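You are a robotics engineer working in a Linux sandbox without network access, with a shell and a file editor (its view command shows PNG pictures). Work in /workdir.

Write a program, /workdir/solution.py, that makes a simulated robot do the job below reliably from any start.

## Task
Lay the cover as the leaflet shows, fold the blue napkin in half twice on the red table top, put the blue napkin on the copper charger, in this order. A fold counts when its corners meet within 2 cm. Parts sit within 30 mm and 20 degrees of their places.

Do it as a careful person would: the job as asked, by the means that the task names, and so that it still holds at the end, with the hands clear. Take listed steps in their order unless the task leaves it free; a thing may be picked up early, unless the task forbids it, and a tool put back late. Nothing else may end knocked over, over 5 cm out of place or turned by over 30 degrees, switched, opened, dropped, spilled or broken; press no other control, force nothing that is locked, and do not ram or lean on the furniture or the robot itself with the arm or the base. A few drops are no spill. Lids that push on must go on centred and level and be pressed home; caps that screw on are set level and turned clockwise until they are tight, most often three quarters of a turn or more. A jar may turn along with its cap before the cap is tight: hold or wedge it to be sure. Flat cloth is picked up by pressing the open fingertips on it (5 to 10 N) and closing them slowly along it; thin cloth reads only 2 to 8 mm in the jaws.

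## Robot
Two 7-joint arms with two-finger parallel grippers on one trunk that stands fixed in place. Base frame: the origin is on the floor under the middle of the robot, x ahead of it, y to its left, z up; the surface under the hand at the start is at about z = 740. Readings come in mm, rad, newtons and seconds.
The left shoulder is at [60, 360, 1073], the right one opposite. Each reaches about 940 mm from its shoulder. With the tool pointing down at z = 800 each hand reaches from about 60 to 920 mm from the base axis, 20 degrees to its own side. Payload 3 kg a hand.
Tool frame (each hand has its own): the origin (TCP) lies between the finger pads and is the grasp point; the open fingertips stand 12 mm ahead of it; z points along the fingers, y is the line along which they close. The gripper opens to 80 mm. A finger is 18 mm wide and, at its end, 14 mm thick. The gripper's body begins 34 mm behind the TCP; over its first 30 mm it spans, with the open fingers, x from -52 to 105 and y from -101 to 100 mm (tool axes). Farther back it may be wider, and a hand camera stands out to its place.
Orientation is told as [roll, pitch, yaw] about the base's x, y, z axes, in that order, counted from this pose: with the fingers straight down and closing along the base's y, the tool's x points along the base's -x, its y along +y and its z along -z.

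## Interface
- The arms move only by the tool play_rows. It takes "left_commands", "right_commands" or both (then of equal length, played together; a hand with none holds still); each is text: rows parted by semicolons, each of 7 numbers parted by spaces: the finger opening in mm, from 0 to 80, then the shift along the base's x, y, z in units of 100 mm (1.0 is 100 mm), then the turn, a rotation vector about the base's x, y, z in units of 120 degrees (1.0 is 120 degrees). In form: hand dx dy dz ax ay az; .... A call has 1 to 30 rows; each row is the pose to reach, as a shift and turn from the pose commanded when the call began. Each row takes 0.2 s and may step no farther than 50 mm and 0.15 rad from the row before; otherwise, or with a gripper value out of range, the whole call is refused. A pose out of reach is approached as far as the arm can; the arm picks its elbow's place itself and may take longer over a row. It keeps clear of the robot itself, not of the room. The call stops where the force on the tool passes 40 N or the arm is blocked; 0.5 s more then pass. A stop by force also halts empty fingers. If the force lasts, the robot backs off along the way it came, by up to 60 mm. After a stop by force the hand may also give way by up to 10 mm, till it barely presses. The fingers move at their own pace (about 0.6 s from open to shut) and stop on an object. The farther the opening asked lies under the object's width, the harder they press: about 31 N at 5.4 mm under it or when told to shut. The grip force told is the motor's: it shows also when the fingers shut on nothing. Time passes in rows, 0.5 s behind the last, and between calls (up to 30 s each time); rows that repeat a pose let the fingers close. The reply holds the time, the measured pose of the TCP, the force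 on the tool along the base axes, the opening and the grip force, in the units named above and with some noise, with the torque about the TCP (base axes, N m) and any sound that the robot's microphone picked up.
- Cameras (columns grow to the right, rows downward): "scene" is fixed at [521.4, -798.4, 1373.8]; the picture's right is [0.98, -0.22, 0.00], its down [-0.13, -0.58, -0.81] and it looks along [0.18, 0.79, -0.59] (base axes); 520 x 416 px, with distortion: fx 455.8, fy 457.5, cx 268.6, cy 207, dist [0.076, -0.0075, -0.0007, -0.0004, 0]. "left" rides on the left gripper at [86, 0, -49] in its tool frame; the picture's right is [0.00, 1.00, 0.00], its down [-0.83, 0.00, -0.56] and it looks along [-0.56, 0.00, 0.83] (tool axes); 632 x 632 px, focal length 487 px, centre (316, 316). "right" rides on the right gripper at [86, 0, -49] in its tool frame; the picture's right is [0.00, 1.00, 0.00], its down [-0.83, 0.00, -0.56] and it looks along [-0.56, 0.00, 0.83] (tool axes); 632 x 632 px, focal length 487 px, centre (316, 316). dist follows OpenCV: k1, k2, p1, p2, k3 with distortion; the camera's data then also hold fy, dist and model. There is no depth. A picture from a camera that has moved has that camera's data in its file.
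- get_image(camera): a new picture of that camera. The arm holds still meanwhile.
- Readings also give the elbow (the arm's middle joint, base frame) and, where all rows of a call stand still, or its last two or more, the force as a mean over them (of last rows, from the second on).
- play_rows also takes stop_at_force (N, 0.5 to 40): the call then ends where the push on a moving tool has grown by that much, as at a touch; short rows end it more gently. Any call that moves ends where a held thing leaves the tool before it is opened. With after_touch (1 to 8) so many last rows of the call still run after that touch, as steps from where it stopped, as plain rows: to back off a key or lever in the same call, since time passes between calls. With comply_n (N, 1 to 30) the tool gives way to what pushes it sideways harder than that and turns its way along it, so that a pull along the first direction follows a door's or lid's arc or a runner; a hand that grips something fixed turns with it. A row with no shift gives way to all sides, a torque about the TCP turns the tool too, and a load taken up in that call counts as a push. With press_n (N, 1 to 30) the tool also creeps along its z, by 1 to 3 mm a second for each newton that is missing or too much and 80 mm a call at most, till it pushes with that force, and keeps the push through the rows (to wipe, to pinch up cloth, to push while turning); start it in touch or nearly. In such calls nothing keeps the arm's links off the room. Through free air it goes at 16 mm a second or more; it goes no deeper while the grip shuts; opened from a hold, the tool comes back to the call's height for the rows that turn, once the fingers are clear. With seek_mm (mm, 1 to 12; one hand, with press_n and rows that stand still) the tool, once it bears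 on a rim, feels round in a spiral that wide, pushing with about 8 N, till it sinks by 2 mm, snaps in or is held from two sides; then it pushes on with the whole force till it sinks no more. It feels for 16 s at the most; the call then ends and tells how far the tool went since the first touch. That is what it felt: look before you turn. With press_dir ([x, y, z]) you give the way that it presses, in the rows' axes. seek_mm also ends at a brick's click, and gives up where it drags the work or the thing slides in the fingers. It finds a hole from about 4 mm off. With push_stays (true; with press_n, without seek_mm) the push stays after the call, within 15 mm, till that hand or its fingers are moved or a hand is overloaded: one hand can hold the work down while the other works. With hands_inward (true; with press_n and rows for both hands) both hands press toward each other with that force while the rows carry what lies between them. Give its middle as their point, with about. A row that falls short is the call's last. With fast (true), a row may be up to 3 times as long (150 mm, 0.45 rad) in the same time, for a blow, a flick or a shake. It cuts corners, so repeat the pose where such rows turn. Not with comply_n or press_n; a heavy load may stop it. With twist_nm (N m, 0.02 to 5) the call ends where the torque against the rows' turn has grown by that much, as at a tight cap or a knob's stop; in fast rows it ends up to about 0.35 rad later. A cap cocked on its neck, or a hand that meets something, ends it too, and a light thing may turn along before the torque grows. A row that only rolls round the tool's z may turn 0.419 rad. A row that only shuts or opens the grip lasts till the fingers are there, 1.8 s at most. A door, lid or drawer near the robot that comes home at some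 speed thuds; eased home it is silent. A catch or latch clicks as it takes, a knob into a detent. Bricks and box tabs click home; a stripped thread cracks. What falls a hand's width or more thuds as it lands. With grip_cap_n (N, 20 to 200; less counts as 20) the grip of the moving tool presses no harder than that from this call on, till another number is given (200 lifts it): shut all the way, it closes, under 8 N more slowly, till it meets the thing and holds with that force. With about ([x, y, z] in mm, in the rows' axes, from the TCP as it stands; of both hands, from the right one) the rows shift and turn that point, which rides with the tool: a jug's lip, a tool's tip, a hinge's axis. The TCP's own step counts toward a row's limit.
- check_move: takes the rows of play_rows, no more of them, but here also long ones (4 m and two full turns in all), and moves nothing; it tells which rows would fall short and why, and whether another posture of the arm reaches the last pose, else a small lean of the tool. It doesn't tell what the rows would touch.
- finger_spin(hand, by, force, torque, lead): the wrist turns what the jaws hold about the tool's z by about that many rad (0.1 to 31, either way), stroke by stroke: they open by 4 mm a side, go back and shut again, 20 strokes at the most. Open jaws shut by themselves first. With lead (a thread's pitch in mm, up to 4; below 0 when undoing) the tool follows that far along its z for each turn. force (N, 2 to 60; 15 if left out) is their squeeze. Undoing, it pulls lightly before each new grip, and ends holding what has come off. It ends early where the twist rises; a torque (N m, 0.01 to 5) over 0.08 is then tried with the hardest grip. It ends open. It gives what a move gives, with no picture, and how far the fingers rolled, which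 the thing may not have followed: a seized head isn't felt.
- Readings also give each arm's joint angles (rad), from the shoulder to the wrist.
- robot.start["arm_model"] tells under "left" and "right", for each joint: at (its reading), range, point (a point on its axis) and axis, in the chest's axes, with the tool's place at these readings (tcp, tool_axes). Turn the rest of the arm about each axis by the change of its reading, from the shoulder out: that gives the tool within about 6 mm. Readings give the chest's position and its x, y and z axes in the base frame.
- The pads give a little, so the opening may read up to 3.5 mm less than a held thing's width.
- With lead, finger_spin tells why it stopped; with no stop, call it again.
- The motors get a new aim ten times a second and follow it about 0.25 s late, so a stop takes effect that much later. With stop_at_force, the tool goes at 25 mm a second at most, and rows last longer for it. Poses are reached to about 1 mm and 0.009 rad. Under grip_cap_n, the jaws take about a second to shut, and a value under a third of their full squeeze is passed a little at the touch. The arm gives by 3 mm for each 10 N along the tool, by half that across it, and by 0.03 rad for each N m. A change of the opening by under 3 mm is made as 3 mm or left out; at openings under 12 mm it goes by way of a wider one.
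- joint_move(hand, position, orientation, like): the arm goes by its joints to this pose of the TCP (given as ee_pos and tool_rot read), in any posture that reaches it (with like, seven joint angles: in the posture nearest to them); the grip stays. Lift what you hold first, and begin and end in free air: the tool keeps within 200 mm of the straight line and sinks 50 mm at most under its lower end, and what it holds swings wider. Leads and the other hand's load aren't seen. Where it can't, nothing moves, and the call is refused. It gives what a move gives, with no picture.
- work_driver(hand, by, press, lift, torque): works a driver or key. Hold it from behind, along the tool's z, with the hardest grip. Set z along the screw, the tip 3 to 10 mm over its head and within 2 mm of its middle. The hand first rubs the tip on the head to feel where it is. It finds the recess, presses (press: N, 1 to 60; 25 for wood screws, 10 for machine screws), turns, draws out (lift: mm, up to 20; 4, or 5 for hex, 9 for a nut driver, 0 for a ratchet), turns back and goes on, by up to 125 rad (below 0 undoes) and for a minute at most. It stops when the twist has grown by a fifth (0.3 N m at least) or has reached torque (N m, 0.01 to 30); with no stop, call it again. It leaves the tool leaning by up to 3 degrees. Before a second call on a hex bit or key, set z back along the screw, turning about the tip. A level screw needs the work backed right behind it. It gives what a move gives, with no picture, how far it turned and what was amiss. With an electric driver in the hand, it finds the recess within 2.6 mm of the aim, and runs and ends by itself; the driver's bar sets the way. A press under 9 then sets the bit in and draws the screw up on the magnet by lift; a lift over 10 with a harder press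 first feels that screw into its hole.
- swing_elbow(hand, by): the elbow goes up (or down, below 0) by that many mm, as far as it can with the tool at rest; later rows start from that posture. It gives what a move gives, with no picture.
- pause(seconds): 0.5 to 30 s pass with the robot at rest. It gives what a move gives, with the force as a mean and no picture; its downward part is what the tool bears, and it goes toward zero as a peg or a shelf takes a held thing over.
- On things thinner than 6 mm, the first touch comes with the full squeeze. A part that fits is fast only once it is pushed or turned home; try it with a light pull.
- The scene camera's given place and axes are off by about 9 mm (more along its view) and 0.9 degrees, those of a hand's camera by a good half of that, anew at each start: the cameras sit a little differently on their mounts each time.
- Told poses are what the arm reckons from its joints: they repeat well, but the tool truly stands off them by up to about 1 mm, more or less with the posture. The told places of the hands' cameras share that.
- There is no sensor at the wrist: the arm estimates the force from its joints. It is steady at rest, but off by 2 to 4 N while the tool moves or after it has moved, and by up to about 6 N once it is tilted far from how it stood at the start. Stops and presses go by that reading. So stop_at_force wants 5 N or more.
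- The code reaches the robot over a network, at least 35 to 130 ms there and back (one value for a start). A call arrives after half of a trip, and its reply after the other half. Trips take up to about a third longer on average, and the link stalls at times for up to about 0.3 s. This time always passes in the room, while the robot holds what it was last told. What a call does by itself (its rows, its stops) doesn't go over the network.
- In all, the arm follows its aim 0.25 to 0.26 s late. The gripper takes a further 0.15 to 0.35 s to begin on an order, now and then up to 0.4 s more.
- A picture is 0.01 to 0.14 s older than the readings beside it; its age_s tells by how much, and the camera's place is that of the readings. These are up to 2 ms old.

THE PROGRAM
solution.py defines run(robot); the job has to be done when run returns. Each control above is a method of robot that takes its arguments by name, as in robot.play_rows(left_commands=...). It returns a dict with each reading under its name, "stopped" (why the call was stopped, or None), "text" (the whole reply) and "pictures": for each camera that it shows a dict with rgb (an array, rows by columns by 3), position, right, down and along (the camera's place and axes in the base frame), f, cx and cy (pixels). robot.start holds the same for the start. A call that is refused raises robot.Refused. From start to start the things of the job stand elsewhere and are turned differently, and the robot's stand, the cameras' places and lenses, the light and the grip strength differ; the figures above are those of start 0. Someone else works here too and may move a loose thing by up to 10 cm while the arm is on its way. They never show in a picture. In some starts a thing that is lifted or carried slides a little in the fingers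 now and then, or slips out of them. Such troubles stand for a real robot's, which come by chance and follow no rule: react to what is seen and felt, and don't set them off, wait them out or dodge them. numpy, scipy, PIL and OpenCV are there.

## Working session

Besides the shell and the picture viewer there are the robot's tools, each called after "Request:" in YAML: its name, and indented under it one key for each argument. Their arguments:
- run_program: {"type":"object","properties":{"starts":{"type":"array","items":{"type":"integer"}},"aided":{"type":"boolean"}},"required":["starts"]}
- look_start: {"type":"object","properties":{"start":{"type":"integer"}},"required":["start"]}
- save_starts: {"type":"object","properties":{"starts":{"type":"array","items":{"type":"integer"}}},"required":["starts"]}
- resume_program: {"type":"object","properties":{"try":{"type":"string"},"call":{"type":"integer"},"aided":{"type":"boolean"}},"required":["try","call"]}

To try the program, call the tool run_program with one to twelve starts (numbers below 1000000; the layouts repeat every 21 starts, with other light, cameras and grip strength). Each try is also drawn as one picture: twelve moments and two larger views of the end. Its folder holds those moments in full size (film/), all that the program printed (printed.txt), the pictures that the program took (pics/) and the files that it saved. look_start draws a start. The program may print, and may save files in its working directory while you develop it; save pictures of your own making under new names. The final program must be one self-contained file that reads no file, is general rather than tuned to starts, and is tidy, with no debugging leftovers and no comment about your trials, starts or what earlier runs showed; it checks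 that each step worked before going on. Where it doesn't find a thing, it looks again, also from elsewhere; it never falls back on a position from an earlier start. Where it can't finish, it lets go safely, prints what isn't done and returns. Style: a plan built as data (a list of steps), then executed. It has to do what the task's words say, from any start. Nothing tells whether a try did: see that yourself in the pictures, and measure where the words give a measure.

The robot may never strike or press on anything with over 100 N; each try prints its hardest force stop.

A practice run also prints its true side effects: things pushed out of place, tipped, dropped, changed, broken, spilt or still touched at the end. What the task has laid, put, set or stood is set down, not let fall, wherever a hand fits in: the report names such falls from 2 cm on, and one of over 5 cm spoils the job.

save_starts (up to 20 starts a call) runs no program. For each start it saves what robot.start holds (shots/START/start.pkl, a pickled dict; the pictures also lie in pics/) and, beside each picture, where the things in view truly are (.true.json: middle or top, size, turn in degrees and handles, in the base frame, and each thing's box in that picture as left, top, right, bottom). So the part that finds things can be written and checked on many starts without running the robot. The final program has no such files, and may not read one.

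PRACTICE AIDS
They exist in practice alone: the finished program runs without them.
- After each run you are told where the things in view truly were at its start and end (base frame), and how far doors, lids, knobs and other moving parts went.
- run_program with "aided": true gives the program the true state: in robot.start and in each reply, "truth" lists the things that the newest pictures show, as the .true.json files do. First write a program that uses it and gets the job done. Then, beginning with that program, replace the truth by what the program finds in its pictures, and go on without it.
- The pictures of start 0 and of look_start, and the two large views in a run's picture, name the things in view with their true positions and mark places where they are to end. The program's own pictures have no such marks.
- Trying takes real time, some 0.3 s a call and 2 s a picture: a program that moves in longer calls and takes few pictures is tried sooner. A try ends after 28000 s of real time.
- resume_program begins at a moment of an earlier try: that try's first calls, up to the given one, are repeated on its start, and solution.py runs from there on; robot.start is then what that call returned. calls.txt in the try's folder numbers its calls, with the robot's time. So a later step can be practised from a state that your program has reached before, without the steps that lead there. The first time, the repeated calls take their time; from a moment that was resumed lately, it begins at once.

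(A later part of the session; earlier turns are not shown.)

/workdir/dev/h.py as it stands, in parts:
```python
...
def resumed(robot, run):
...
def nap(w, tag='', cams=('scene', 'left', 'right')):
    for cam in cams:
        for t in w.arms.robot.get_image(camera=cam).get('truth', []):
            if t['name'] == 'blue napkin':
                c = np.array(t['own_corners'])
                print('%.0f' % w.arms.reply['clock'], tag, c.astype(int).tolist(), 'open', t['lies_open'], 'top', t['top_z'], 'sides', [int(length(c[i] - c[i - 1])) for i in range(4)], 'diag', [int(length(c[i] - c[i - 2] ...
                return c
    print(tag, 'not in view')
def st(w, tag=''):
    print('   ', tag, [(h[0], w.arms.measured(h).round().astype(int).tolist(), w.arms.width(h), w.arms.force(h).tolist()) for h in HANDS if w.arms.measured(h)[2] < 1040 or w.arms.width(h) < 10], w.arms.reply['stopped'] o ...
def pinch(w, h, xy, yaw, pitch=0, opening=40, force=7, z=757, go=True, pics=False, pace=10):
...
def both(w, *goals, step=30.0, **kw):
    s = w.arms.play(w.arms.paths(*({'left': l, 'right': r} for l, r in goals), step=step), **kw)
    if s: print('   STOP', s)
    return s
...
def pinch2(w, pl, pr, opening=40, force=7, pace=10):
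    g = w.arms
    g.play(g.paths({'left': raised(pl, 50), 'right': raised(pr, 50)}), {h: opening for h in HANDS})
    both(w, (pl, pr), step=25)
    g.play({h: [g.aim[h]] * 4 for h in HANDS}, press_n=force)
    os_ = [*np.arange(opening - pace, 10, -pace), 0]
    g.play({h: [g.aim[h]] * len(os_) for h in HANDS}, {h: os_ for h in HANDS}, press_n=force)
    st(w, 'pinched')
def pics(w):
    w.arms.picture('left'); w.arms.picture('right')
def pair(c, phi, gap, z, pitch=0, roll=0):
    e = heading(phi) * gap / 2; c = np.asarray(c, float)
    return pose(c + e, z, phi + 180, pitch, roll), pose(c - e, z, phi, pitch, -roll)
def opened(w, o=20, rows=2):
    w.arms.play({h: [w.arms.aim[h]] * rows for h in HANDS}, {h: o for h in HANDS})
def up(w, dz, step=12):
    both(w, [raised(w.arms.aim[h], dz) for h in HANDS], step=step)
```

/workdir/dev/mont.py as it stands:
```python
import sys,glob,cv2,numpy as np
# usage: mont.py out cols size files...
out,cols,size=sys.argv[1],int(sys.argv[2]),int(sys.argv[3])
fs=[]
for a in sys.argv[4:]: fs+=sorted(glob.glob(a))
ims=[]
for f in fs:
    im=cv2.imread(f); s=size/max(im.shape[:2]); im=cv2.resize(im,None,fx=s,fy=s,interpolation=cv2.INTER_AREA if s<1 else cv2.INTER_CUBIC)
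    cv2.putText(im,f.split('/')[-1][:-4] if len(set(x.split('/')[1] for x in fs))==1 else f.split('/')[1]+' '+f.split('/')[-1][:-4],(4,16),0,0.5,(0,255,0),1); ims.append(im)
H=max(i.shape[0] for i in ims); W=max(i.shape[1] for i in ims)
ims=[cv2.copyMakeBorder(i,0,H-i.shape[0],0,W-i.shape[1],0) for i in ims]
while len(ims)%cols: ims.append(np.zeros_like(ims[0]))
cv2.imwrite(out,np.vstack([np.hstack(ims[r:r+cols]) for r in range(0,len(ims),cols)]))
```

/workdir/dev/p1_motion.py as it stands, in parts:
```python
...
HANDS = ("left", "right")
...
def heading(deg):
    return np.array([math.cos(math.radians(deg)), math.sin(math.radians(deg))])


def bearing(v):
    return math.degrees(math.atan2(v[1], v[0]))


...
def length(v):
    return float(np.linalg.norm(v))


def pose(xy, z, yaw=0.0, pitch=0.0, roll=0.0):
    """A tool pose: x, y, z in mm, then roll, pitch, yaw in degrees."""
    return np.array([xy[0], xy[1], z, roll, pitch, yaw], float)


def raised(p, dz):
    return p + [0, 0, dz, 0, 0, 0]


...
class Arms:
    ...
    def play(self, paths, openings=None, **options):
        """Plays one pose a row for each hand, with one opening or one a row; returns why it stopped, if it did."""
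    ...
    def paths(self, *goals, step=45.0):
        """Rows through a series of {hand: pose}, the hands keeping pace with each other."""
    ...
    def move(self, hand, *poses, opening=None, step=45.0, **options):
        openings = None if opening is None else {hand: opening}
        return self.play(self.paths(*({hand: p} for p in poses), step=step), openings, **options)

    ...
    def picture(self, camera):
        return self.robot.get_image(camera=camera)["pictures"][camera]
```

View /workdir/tmp/a.png

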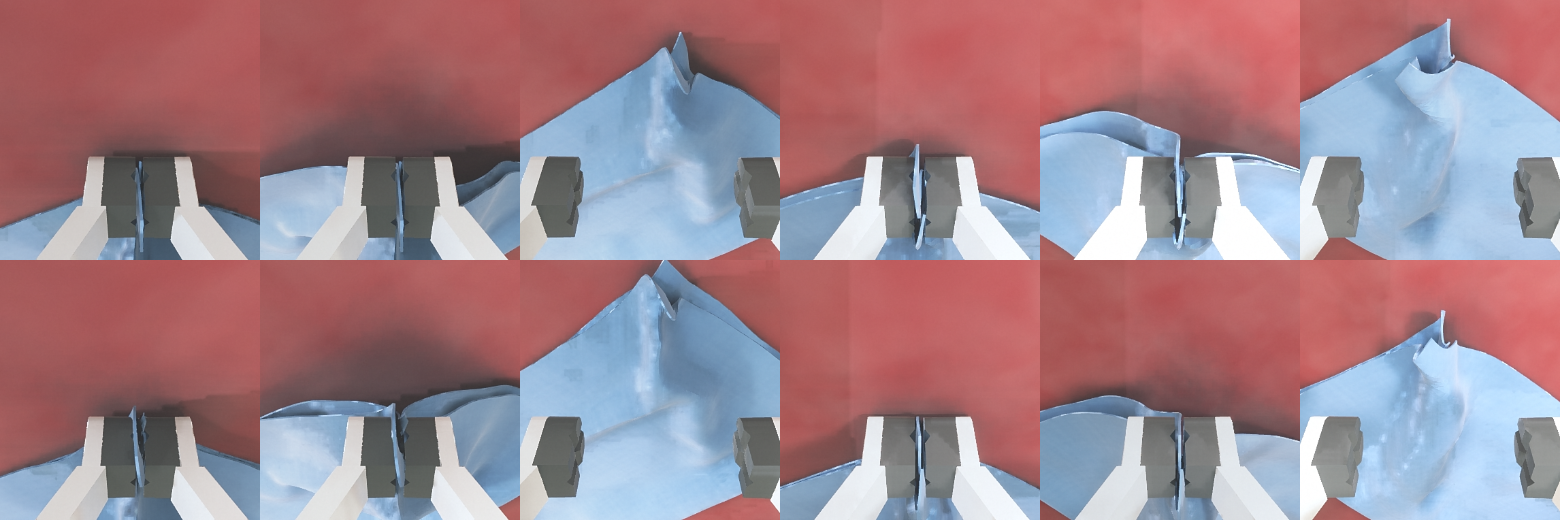

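```bash
cd /workdir && grep -n " 32[6-9]\.\| 33[0-2]\." runs/035_start13/calls.txt; cat > dev/e10.py <<'E'


def run(robot):
    w = resumed(robot, '015_start13'); g = w.arms
    c = nap(w, 'fold 1')
    a, b = (c[0] + c[1])[:2] / 2, (c[2] + c[3])[:2] / 2
    phi = bearing(a - b) + 90; e = heading(phi); f = heading(phi - 90); m = (a + b) / 2 - 80 * e
    L, R = pair(m, phi, 126, 760)
    both(w, *[pair(m, q, 298, 860) for q in (30, 60, phi)]); both(w, pair(m, phi, 160, 820, -8))
    g.move('right', raised(R, 45), opening=40)
    pinch(w, 'right', R[:2], phi, opening=40, force=7, z=760, go=False)
    g.move('right', pose(R[:2], 800, phi, -20), step=10); c = nap(w, 'tent'); pics(w)
    a, b = (c[0] + c[1])[:2] / 2, (c[2] + c[3])[:2] / 2
    L = pose(m + 62 * e + (((a + b) / 2 - m) @ f) * f, 760, phi + 180); print(L)
    g.move('left', raised(L, 55), opening=60); g.picture('left')
    pinch(w, 'left', L[:2], phi + 180, opening=60, force=7, z=760, go=False, pics=True); nap(w, 'both')
    gap = 126
    both(w, pair(m, phi, gap, 820), step=15); st(w); nap(w, 'lift'); pics(w)
    both(w, pair(m, phi, gap, 935), step=20); nap(w, 'hang')
    y = m[1] + 10
    both(w, *[pair((x, y), 90, gap, z) for x, z in ((730, 935), (730, 920), (670, 880), (580, 790), (550, 770), (540, 765))], step=15); st(w)
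    opened(w); up(w, 70); nap(w, 'fold 2'); pics(w)
E
./mk.sh p1_motion.py p2_view.py p3_parts.py p4_table.py p5_cell.py p6_cover.py p7_cloth.py h.py e10.py
```

```text
194:194 326.8 s play_rows
195:195 328.5 s play_rows
196:196 328.6 s get_image
197:197 332.0 s play_rows
1294 ../solution.py
```

Request:
resume_program:
  try: "runs/035_start13"
  call: 195
  aided: true

```text
start 13: the program ran to its end; ended at 370 s after 31 calls; force stops 0; side effects: none; picture: runs/037_start13/film.png
truly, at the start (base frame, mm): dessert fork middle [850.0, 287.0, 746.0], turned -96.0 degrees; dessert spoon middle [761.0, 247.0, 747.0], turned -101.0 degrees; blue shot glass middle [680.0, 106.0, 774.0], turned -60.0 degrees; pink favour box middle [670.0, -462.0, 761.0], turned -80.0 degrees; gold tea light middle [842.0, -21.0, 755.0], turned -86.0 degrees; blue napkin middle [588.0, 220.0, 758.0], its own corners [[619.0, 304.0, 742.0], [673.0, 174.0, 741.0], [638.0, 104.0, 741.0], [505.0, 228.0, 741.0]], 29% lying open; red table top top [810.0, 0.0, 740.0], turned -90.0 degrees; cover charger top [650.0, -170.0, 745.0], turned -90.0 degrees; copper charger middle [650.0, -170.0, 747.0], turned -90.0 degrees
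truly, at the end (base frame, mm): dessert fork middle [630.0, 12.0, 746.0], turned -2.0 degrees; dessert spoon middle [625.0, -359.0, 747.0], turned 0.0 degrees; blue shot glass middle [796.0, -312.0, 774.0], turned -151.0 degrees; pink favour box middle [809.0, -44.0, 761.0], turned -91.0 degrees; gold tea light middle [843.0, -173.0, 755.0], turned -86.0 degrees; blue napkin middle [705.0, 173.0, 755.0], its own corners [[759.0, 252.0, 741.0], [739.0, 233.0, 741.0], [722.0, 232.0, 745.0], [713.0, 246.0, 741.0]], 21% lying open; red table top top [810.0, 0.0, 740.0], turned -90.0 degrees; cover charger top [650.0, -170.0, 745.0], turned -90.0 degrees; leaflet middle [996.0, 26.0, 873.0], turned -86.0 degrees; copper charger middle [650.0, -170.0, 747.0], turned -90.0 degrees
328 fold 1 [[797, 244, 743], [790, 235, 741], [459, 204, 741], [469, 212, 744]] open 0.5 top 756.0 sides [329, 11, 332, 13] diag [340, 321]
    pinched [('l', [629, 224, 821, 0, -8, -85], 20.0, [0.9, 0.9, -1.2]), ('r', [642, 83, 754, 0, 0, 96], 2.1, [0.6, 0.7, 6.8])] 
345 tent [[792, 224, 742], [785, 215, 741], [470, 183, 741], [483, 191, 745]] open 0.44 top 800.0 sides [310, 11, 316, 15] diag [324, 302]
[632.2 206.  760.    0.    0.  275.5]
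    pinched [('l', [634, 206, 754, 0, 0, -85], 3.7, [-0.6, 0.3, 7.1]), ('r', [642, 81, 796, 0, -20, 95], 2.1, [0.6, 1.3, 0.4])] 
360 both [[766, 236, 743], [764, 226, 741], [497, 205, 741], [514, 211, 745]] open 0.4 top 799.0 sides [253, 10, 267, 18] diag [270, 250]
     [('l', [629, 207, 816, 0, 0, -85], 3.7, [0.5, 0.0, -0.4]), ('r', [643, 80, 819, 0, 0, 95], 2.1, [1.8, -0.1, 1.2])] 
362 lift [[734, 251, 744], [733, 241, 741], [523, 221, 741], [540, 226, 745]] open 0.34 top 833.0 sides [195, 10, 210, 18] diag [213, 193]
364 hang [[640, 242, 789], [637, 228, 786], [617, 226, 785], [607, 232, 808]] open 0.09 top 951.0 sides [39, 14, 20, 25] diag [28, 37]
   STOP fell short ['right hand out of reach, approached as far as the arm can: row 7 (row 7: the arm is stretched; short by 4.0 mm and 0.0 rad)'] {'left': ([730.0, 217.0, 935.0, -0.0, -0.0, -90.0], [540.0, 217.0, 765.0, 0.0, 0.0, -90.0]), 'right': ([726.0, 90.0, 935.0, 0.0, -0.0, 90.0], [540.0, 91.0, 765.0, 0.0, 0.0, 90.0])}
   STOP fell short
     [('l', [730, 217, 935, 0, 0, -90], 3.7, [-1.3, -1.2, -1.6]), ('r', [726, 90, 935, 0, 0, 90], 2.1, [-0.5, 0.9, 2.0])] 
   STOP fell short ['right hand out of reach, approached as far as the arm can: row 3 (row 3: the arm is stretched; short by 12.0 mm and 0.0 rad)'] {'left': ([730.0, 218.0, 970.0, -0.0, -0.0, -90.0], [730.0, 217.0, 1005.0, -0.0, -0.0, -90.0]), 'right': ([724.0, 89.0, 958.0, -0.0, -0.0, 90.0], [726.0, 90.0, 1005.0, 0.0, -0.0, 90.0])}
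   STOP fell short
370 fold 2 [[759, 252, 741], [739, 233, 741], [722, 232, 745], [713, 246, 741]] open 0.21 top 784.0 sides [46, 27, 17, 17] diag [42, 29]
```

```bash
cd /workdir; python3 dev/mont.py tmp/a.png 5 300 'runs/037_start13/pics/*left.png' 'runs/037_start13/pics/*right.png'
```

```text
(no output)
```

View /workdir/tmp/a.png

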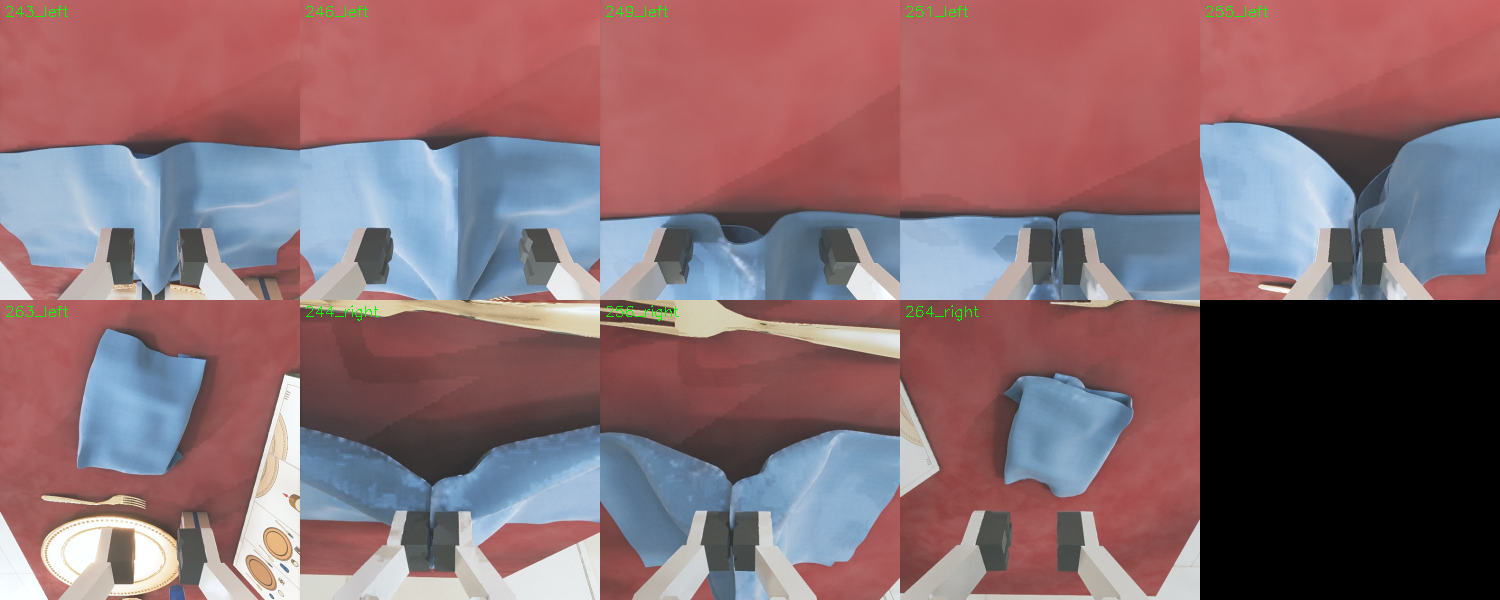

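```bash
cd /workdir && cat > dev/e10.py <<'E'


def run(robot):
    w = resumed(robot, '015_start13'); g = w.arms
    g.opening = {h: 0.0 for h in HANDS}
    both(w, pair((760, 262), 90, 296, 820, 0, 25), pair((775, 262), 90, 296, 790, 0, 25), step=10)
    opened(w); both(w, pair((760, 262), 90, 296, 830, 0, 25), step=12); c = nap(w, 'flat')
    B, D = c[1][:2], c[3][:2]; m = (B + D) / 2; phi = bearing(B - D); gap = length(B - D) - 30
    g.play(g.paths(dict(zip(HANDS, pair(m, phi, gap, 800)))), {h: 0 for h in HANDS})
    both(w, pair(m, phi, gap, 758), step=20)
    g.play({h: [g.aim[h]] * 4 for h in HANDS}, press_n=8); nap(w, 'pressed')
    z = g.aim['left'][2]
    both(w, pair(m, phi, gap + 30, z), step=3, press_n=8); st(w); nap(w, 'pulled')
    up(w, 50); c = nap(w, 'free')
    ml, mr = (c[0] + c[1])[:2] / 2, (c[2] + c[3])[:2] / 2
    m, phi, gap = (ml + mr) / 2, bearing(ml - mr), length(ml - mr) - 32
    pinch2(w, *pair(m, phi, gap, 757))
    both(w, pair(m, phi, gap, 800), pair(m, phi, gap, 935), step=20); nap(w, 'hang')
    both(w, *[pair((640, 265), a, gap, 935) for a in (70, 50, 30, 12)], step=30)
    both(w, pair((640, 265), 12, gap, 920), pair((640, 205), 8, gap, 880), pair((640, 115), 5, gap, 790), pair((640, 85), 5, gap, 768), pair((640, 75), 5, gap, 762), step=15)
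    opened(w); up(w, 70); c = nap(w, 'fold 1')
E
./mk.sh p1_motion.py p2_view.py p3_parts.py p4_table.py p5_cell.py p6_cover.py p7_cloth.py h.py e10.py
```

```text
1293 ../solution.py
```

Request:
resume_program:
  try: "runs/025_start13"
  call: 180
  aided: true

```text
start 13: the program ran to its end; ended at 337 s after 23 calls; force stops 0; side effects: none; picture: runs/038_start13/film.png
truly, at the start (base frame, mm): dessert fork middle [850.0, 287.0, 746.0], turned -96.0 degrees; dessert spoon middle [761.0, 247.0, 747.0], turned -101.0 degrees; blue shot glass middle [680.0, 106.0, 774.0], turned -60.0 degrees; pink favour box middle [670.0, -462.0, 761.0], turned -80.0 degrees; gold tea light middle [842.0, -21.0, 755.0], turned -86.0 degrees; blue napkin middle [588.0, 220.0, 758.0], its own corners [[619.0, 304.0, 742.0], [673.0, 174.0, 741.0], [638.0, 104.0, 741.0], [505.0, 228.0, 741.0]], 29% lying open; red table top top [810.0, 0.0, 740.0], turned -90.0 degrees; cover charger top [650.0, -170.0, 745.0], turned -90.0 degrees; copper charger middle [650.0, -170.0, 747.0], turned -90.0 degrees
truly, at the end (base frame, mm): dessert fork middle [630.0, 12.0, 746.0], turned -2.0 degrees; dessert spoon middle [625.0, -359.0, 747.0], turned 0.0 degrees; blue shot glass middle [796.0, -312.0, 774.0], turned -151.0 degrees; pink favour box middle [809.0, -44.0, 761.0], turned -91.0 degrees; gold tea light middle [843.0, -173.0, 755.0], turned -86.0 degrees; blue napkin middle [634.0, 148.0, 742.0], its own corners [[792.0, 243.0, 744.0], [796.0, 238.0, 741.0], [464.0, 207.0, 741.0], [458.0, 213.0, 743.0]], 50% lying open; red table top top [810.0, 0.0, 740.0], turned -90.0 degrees; cover charger top [650.0, -170.0, 745.0], turned -90.0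 degrees; leaflet middle [996.0, 26.0, 873.0], turned -86.0 degrees; copper charger middle [650.0, -170.0, 747.0], turned -90.0 degrees
303 flat [[492, 435, 743], [823, 425, 741], [821, 101, 747], [498, 109, 745]] open 0.96 top 751.0 sides [326, 331, 324, 323] diag [468, 453]
308 pressed [[492, 435, 743], [826, 425, 740], [821, 101, 747], [497, 109, 742]] open 0.96 top 751.0 sides [326, 334, 324, 324] diag [468, 456]
     [('l', [823, 424, 753, 0, 0, -136], 0.0, [-1.1, -3.4, 9.5]), ('r', [499, 110, 753, 0, 0, 44], 0.0, [3.0, 4.2, 9.0])] 
310 pulled [[497, 434, 741], [836, 435, 740], [820, 102, 742], [487, 99, 741]] open 0.99 top 747.0 sides [335, 339, 333, 333] diag [463, 484]
311 free [[498, 434, 742], [833, 436, 741], [820, 104, 743], [492, 104, 744]] open 0.98 top 747.0 sides [330, 335, 332, 328] diag [461, 475]
    pinched [('l', [667, 419, 753, 0, 0, -91], 2.5, [1.2, -1.0, 7.2]), ('r', [656, 121, 753, 0, 0, 89], 2.3, [0.0, -0.9, 7.2])] 
326 hang [[659, 431, 762], [669, 437, 765], [660, 103, 769], [659, 99, 768]] open 0.09 top 934.0 sides [332, 12, 334, 4] diag [328, 338]
337 fold 1 [[792, 243, 744], [796, 238, 741], [464, 207, 741], [458, 213, 743]] open 0.5 top 756.0 sides [335, 7, 333, 8] diag [329, 338]
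```

```bash
cd /workdir && ls && ls dev tmp runs | head -150 && wc -l dev/*.py
```

```text
__pycache__
dev
mk.sh
pics
runs
shots
solution.py
start0
tmp
dev:
aid.py
base.py
data.py
e1.py
e10.py
e11.py
e12.py
e2.py
e3.py
e4.py
e5.py
e6.py
e7.py
e8.py
e9.py
h.py
mont.py
p1_motion.py
p2_view.py
p3_parts.py
p4_table.py
p5_cell.py
p6_cover.py
p7_cloth.py

runs:
002_start1
003_start3
004_start16
005_start16
006_start16
008_start11
008_start14
008_start7
008_start8
009_start14
010_start11
010_start13
010_start15
010_start17
010_start18
010_start3
010_start7
010_start9
011_start11
012_start11
013_start11
014_start11
014_start13
014_start15
014_start3
015_start13
015_start15
015_start17
016_start13
017_start13
018_start13
019_start13
020_start13
021_start0
021_start1
021_start2
021_start4
021_start5
021_start6
021_start8
021_start9
022_start13
023_start13
024_start13
025_start13
026_start13
027_start13
028_start13
029_start13
030_start13
031_start13
032_start13
033_start13
034_start13
035_start13
036_start13
037_start13
038_start13

tmp:
a.png
b.png
c.png
cal.py
cl.py
col.py
crop.py
d.py
ed.py
g.py
maps.py
plan.py
scenes0.png
scenes1.png
t.py
t2.py
tabs.py
v.py
   52 dev/aid.py
   65 dev/base.py
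   25 dev/data.py
   19 dev/e1.py
   21 dev/e10.py
   31 dev/e11.py
   26 dev/e12.py
   23 dev/e2.py
   29 dev/e3.py
   16 dev/e4.py
   21 dev/e5.py
   10 dev/e6.py
   30 dev/e7.py
   20 dev/e8.py
   12 dev/e9.py
   90 dev/h.py
   13 dev/mont.py
  197 dev/p1_motion.py
  155 dev/p2_view.py
  177 dev/p3_parts.py
  312 dev/p4_table.py
  150 dev/p5_cell.py
  129 dev/p6_cover.py
   62 dev/p7_cloth.py
 1685 total
```

```bash
cd /workdir && cat dev/p1_motion.py dev/p2_view.py
```

```text
import functools
import itertools
import math
from collections import namedtuple

import cv2
import numpy as np
from scipy import ndimage, optimize
from scipy.spatial.transform import Rotation

# ---------------------------------------------------------------- the robot

HANDS = ("left", "right")
OTHER = {"left": "right", "right": "left"}
SIDE = {"left": 1.0, "right": -1.0}
TABLE_Z = 740.0
TIP = 12.0                      # the fingertips stand this far ahead of the TCP
TOUCH_Z = TABLE_Z + TIP         # TCP height at which they meet the table
ARM_REACH = 712.0               # shoulder to wrist centre, a little short of stretched
WRIST_BACK, WRIST_SIDE = 207.0, 88.0
FINGERS_DOWN = np.diag([-1.0, 1.0, -1.0])
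CAMERA_AT = np.array([86.0, 0.0, -49.0])
CAMERA_LEAN = 34.2


class Trouble(Exception):
    """A step went wrong in a way that another attempt may mend."""


def heading(deg):
    return np.array([math.cos(math.radians(deg)), math.sin(math.radians(deg))])


def bearing(v):
    return math.degrees(math.atan2(v[1], v[0]))


def wrap(deg, period=360.0):
    return (deg + period / 2) % period - period / 2


def length(v):
    return float(np.linalg.norm(v))


def pose(xy, z, yaw=0.0, pitch=0.0, roll=0.0):
    """A tool pose: x, y, z in mm, then roll, pitch, yaw in degrees."""
    return np.array([xy[0], xy[1], z, roll, pitch, yaw], float)


def raised(p, dz):
    return p + [0, 0, dz, 0, 0, 0]


def at_height(p, z):
    return raised(p, z - p[2])


def turn_of(p):
    return Rotation.from_euler("xyz", p[3:], degrees=True)


def tool_axes(p):
    (sr, sp, sy), (cr, cp, cy) = np.sin(np.radians(p[3:])), np.cos(np.radians(p[3:]))
    turn = np.array([[cy * cp, cy * sp * sr - sy * cr, cy * sp * cr + sy * sr],
                     [sy * cp, sy * sp * sr + cy * cr, sy * sp * cr - cy * sr],
                     [-sp, cp * sr, cp * cr]])
    return turn @ FINGERS_DOWN


def shoulder(hand):
    return np.array([60.0, 360.0 * SIDE[hand], 1073.0])


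def wrist_twist(hand, p):
    """The tool's yaw against the arm's own direction, counted the way the wrist turns farther."""
    twist = -SIDE[hand] * (p[5] - bearing(p[:2] - shoulder(hand)[:2]))
    return 45.0 + wrap(twist - 45.0)


def unwound(hand, p):
    """The same pose, its yaw written so that blends stay inside the wrist's range."""
    q = p.copy()
    q[5] = bearing(p[:2] - shoulder(hand)[:2]) - SIDE[hand] * wrist_twist(hand, p)
    return q


def stretch(hand, p):
    """Distance from the shoulder to the wrist centre at this tool pose."""
    along = tool_axes(p)[:, 2]
    v = p[:3] - WRIST_BACK * along - shoulder(hand)
    axial = v @ along
    return math.hypot(axial, length(v - axial * along) - WRIST_SIDE)


def reachable(hand, p):
    return stretch(hand, p) <= ARM_REACH and -105.0 <= wrist_twist(hand, p) <= 198.0


def drawn_in(hand, poses):
    """The path through these poses in short legs, bent toward the shoulder where it would leave the reach."""
    path = [poses[0]]
    for a, b in zip(poses, poses[1:]):
        legs = math.ceil(max(length((b - a)[:3]) / 40.0, np.abs(b - a)[3:].sum() / 7.5))
        for p in np.linspace(a, b, legs + 1)[1:]:
            while stretch(hand, p) > ARM_REACH + 1.0:
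                p[:2] += 2.0 * heading(bearing(shoulder(hand)[:2] - p[:2]))
            path.append(p)
    return path


def viewpoint(target, distance, yaw, pitch):
    """The tool pose from which its camera looks at a point from that far."""
    p = pose((0, 0), 0, yaw, pitch)
    axes = tool_axes(p)
    lean = math.radians(CAMERA_LEAN)
    sight = axes @ [-math.sin(lean), 0.0, math.cos(lean)]
    p[:3] = np.asarray(target, float) - distance * sight - axes @ CAMERA_AT
    return p


class Arms:
    """Absolute tool paths on top of the robot's relative rows."""

    def __init__(self, robot):
        self.robot = robot
        self.reply = robot.start
        self.aim = {h: self.measured(h) for h in HANDS}
        self.opening = {h: min(80.0, self.width(h)) for h in HANDS}
        self.pressed = set()        # hands whose aim a press has shifted

    def measured(self, hand):
        angles = np.degrees(self.reply[hand + "_tool_rot"])
        return unwound(hand, np.concatenate([self.reply[hand + "_ee_pos"], angles]))

    def width(self, hand):
        return self.reply[hand + "_width"]

    def force(self, hand):
        return np.array(self.reply[hand + "_wrist_force"])

    def arrived(self, hand, p, within=2.0):
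        here = self.measured(hand)
        turn = math.degrees((turn_of(here) * turn_of(p).inv()).magnitude())
        return length(here[:3] - p[:3]) <= within and turn <= within / 2

    def play(self, paths, openings=None, **options):
        """Plays one pose a row for each hand, with one opening or one a row; returns why it stopped, if it did."""
        rows = max(len(path) for path in paths.values())
        openings = {hand: np.broadcast_to((openings or {}).get(hand, self.opening[hand]), rows) for hand in paths}
        for first in range(0, rows, 30):
            commands = {}
            for hand, path in paths.items():
                part = list(zip(openings[hand], list(path) + [path[-1]] * rows))[first:first + 30]
                commands[hand + "_commands"] = "; ".join(self.row(hand, *row) for row in part)
                self.opening[hand], self.aim[hand] = part[-1][0], part[-1][1].copy()
            self.reply = self.robot.play_rows(**commands, **options)
            stopped = self.reply["stopped"]
            if "out of reach" in self.reply["text"] or not ("press_n" in options or all(
                    self.arrived(hand, self.aim[hand], 9.0) for hand in paths)):
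                stopped = stopped or "fell short"
            for hand in paths:
                if stopped or "press_n" in options or hand in self.pressed:
                    self.aim[hand] = self.measured(hand)
            self.pressed = self.pressed | set(paths) if "press_n" in options else self.pressed - set(paths)
            if stopped:
                return stopped
        return None

    def row(self, hand, opening, p):
        shift = (p[:3] - self.aim[hand][:3]) / 100.0
        turn = (turn_of(p) * turn_of(self.aim[hand]).inv()).as_rotvec() / math.radians(120.0)
        return " ".join("%.5f" % v for v in (opening, *shift, *turn))

    def paths(self, *goals, step=45.0):
        """Rows through a series of {hand: pose}, the hands keeping pace with each other."""
        here = {hand: self.aim[hand] for goal in goals for hand in goal}
        paths = {hand: [] for hand in here}
        for goal in goals:
            there = {h: unwound(h, goal[h]) if h in goal else here[h] for h in here}
            rows = max(math.ceil(max(length((there[h] - here[h])[:3]) / step,
                                     np.abs(there[h] - here[h])[3:].sum() / 8.0, 1.0)) for h in here)
            for hand in here:
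                paths[hand] += list(np.linspace(here[hand], there[hand], rows + 1)[1:])
            here = there
        return paths

    def move(self, hand, *poses, opening=None, step=45.0, **options):
        openings = None if opening is None else {hand: opening}
        return self.play(self.paths(*({hand: p} for p in poses), step=step), openings, **options)

    def grip(self, hand, opening, rows=1, **options):
        return self.play({hand: [self.aim[hand]] * rows}, {hand: opening}, **options)

    def picture(self, camera):
        return self.robot.get_image(camera=camera)["pictures"][camera]


# ---------------------------------------------------------------- pictures

CHARGER_RADIUS, CHARGER_RIM_Z, CHARGER_WELL_Z = 150.0, 754.5, 745.0
NO_MOUNT_ERROR = np.zeros(6)


class View:
    """A hand camera's picture, with the correction found for that camera's mount."""

    def __init__(self, picture, mount=NO_MOUNT_ERROR):
        self.told_at = np.array(picture["position"], float)
        told = np.array([picture["right"], picture["down"], picture["along"]], float).T
        self.told_axes = Rotation.from_matrix(told).as_matrix()
        self.f, self.centre = picture["f"], np.array([picture["cx"], picture["cy"]]) - 0.5
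        self.rgb = cv2.GaussianBlur(picture["rgb"].astype(np.float32), (0, 0), 0.8)
        red, green, blue = np.moveaxis(self.rgb + 4.0, 2, 0)
        self.green = np.log(green / red)        # the table is far below 0, white is 0
        self.blue = np.log(blue / green)        # gold is below 0, blue things above
        self.light = self.rgb.mean(axis=2)
        self.shape = self.light.shape
        self.remount(mount)

    def remount(self, mount):
        self.at = self.told_at + self.told_axes @ mount[:3]
        self.axes = self.told_axes @ Rotation.from_rotvec(mount[3:], degrees=True).as_matrix()
        return self

    def project(self, points):
        local = (np.asarray(points, float) - self.at) @ self.axes
        return self.centre + self.f * local[..., :2] / np.maximum(local[..., 2:], 1.0)

    def rays(self, pixels):
        flat = (np.asarray(pixels, float) - self.centre) / self.f
        return np.concatenate([flat, np.ones_like(flat[..., :1])], axis=-1) @ self.axes.T

    def ground(self, pixels, z):
        """Where these pixels' rays meet the level plane at that height."""
        rays = self.rays(pixels)
        return self.at[:2] + rays[..., :2] * (z - self.at[2]) / np.minimum(rays[..., 2:], -0.02)

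    def clear(self, pixels, margin=4):
        """Whether pixels lie in the picture and off the two corners that the open fingers fill."""
        height, width = self.shape
        u, v = pixels[..., 0], pixels[..., 1]
        inside = (u >= margin) & (u < width - margin) & (v >= margin) & (v < height - margin)
        return inside & ((v < 0.70 * height) | (np.abs(u - width / 2) < 0.23 * width))

    def sample(self, image, pixels):
        return ndimage.map_coordinates(image, [pixels[..., 1], pixels[..., 0]], order=1, mode="nearest")

    def off_table(self):
        return (self.green > -0.26) | (self.blue < -0.14) | (self.blue > 0.12)

    def copper(self):
        return (self.blue < -0.17) & (self.green > -0.55) & (self.green < 0.0)


def with_z(xy, z):
    xy = np.asarray(xy, float)
    return np.concatenate([xy, np.full_like(xy[..., :1], z)], axis=-1)


def circle(centre, radius, count=24):
    angles = np.linspace(0, 2 * math.pi, count, endpoint=False)
    return np.asarray(centre)[:2] + radius * np.stack([np.cos(angles), np.sin(angles)], axis=1)


def blobs(mask, least):
    """Outlines of a mask's connected parts of at least that many pixels, the largest first."""
    outlines, _ = cv2.findContours(mask.astype(np.uint8), cv2.RETR_EXTERNAL, cv2.CHAIN_APPROX_NONE)
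    outlines = [o[:, 0] for o in outlines if cv2.contourArea(o) >= least]
    return sorted(outlines, key=cv2.contourArea, reverse=True)


def morph(mask, operation, size):
    kernel = cv2.getStructuringElement(cv2.MORPH_ELLIPSE, (size, size))
    return cv2.morphologyEx(mask.astype(np.uint8), operation, kernel) > 0


def find_charger(view):
    """The charger's middle and pixels on its rim, or None."""
    for outline in blobs(morph(view.copper(), cv2.MORPH_OPEN, 5), 8000)[:2]:
        points = view.ground(outline[view.clear(outline)], CHARGER_RIM_Z)
        if len(points) < 200:
            continue
        inside = view.ground(outline.mean(axis=0), CHARGER_RIM_Z)
        fit = optimize.least_squares(lambda c: np.linalg.norm(points - c, axis=1) - CHARGER_RADIUS,
                                     inside, loss="cauchy", f_scale=4.0)
        rim = rim_pixels(view, fit.x)
        if len(rim) >= 50 and np.median(np.abs(fit.fun)) < 6.0:
            return fit.x, rim
    return None


def rim_pixels(view, centre):
    """Sub-pixel points where the copper gives way to the table, sought along radii."""
    radii = np.arange(CHARGER_RADIUS - 14, CHARGER_RADIUS + 18, 0.25)
    spokes = view.project(with_z(np.stack([circle(centre, r, 180) for r in radii], axis=1), CHARGER_RIM_Z))
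    spokes = spokes[view.clear(spokes).all(axis=1)]
    found = []
    for spoke, green, covered in zip(spokes, view.sample(view.rgb[..., 1], spokes),
                                     view.sample(view.off_table().astype(float), spokes)):
        if covered[:8].min() < 0.5 or covered[-24:].max() > 0.5:
            continue
        last = np.flatnonzero(covered > 0.5)[-1]
        near = np.arange(max(last - 12, 1), last + 12)
        found.append(spoke[near[np.argmax(green[near - 1] - green[near + 1])]])
    return np.array(found).reshape(-1, 2)


def fit_mount(sightings, centre):
    """The mount error that makes several views of the rim agree; also the rim's middle and misfit."""
    prior = np.array([5.0, 5.0, 5.0, 0.5, 0.5, 0.5])

    def misfit(x):
        errors = [np.linalg.norm(view.remount(x[:6]).ground(rim, CHARGER_RIM_Z) - x[6:], axis=1) - CHARGER_RADIUS
                  for view, rim in sightings]
        return np.concatenate(errors + [2.0 * x[:6] / prior])

    fit = optimize.least_squares(misfit, np.concatenate([NO_MOUNT_ERROR, centre]), loss="soft_l1", f_scale=1.0)
    return fit.x[:6], fit.x[6:], float(np.median(np.abs(fit.fun[:-6])))


class Chart:
    """A view redrawn from straight above on a level plane, a pixel to the mm: rows x, columns y."""

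    def __init__(self, view, z, low=None, high=None):
        if low is None:
            height, width = view.shape
            seen = view.ground([[0, 0], [width, 0], [0, height], [width, height]], z)
            low = np.maximum(seen.min(axis=0), (330, -800))
            high = np.minimum(seen.max(axis=0), (1060, 800))
        self.view, self.z, self.origin = view, z, np.floor(low)
        size = np.maximum(np.ceil(high) - self.origin, 80).astype(int)
        self.points = self.origin + np.moveaxis(np.indices(size), 0, 2)
        self.pixels = view.project(with_z(self.points, z)).astype(np.float32)
        steep = np.linalg.norm(self.points - view.at[:2], axis=2) < 1.9 * (view.at[2] - z)
        self.seen = view.clear(self.pixels) & steep

    def draw(self, image):
        return cv2.remap(image.astype(np.float32), self.pixels, None, cv2.INTER_LINEAR,
                         borderMode=cv2.BORDER_REPLICATE)

    def mask(self, mask):
        return (self.draw(mask) > 0.5) & self.seen

    def place(self, outline):
        """Base coordinates of an outline's (column, row) points."""
        return self.origin + np.asarray(outline, float)[..., ::-1]

    def value(self, image, xy):
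        where = np.moveaxis(np.asarray(xy, float) - self.origin, -1, 0)
        return ndimage.map_coordinates(image.astype(np.float32), where, order=1, mode="constant")
```

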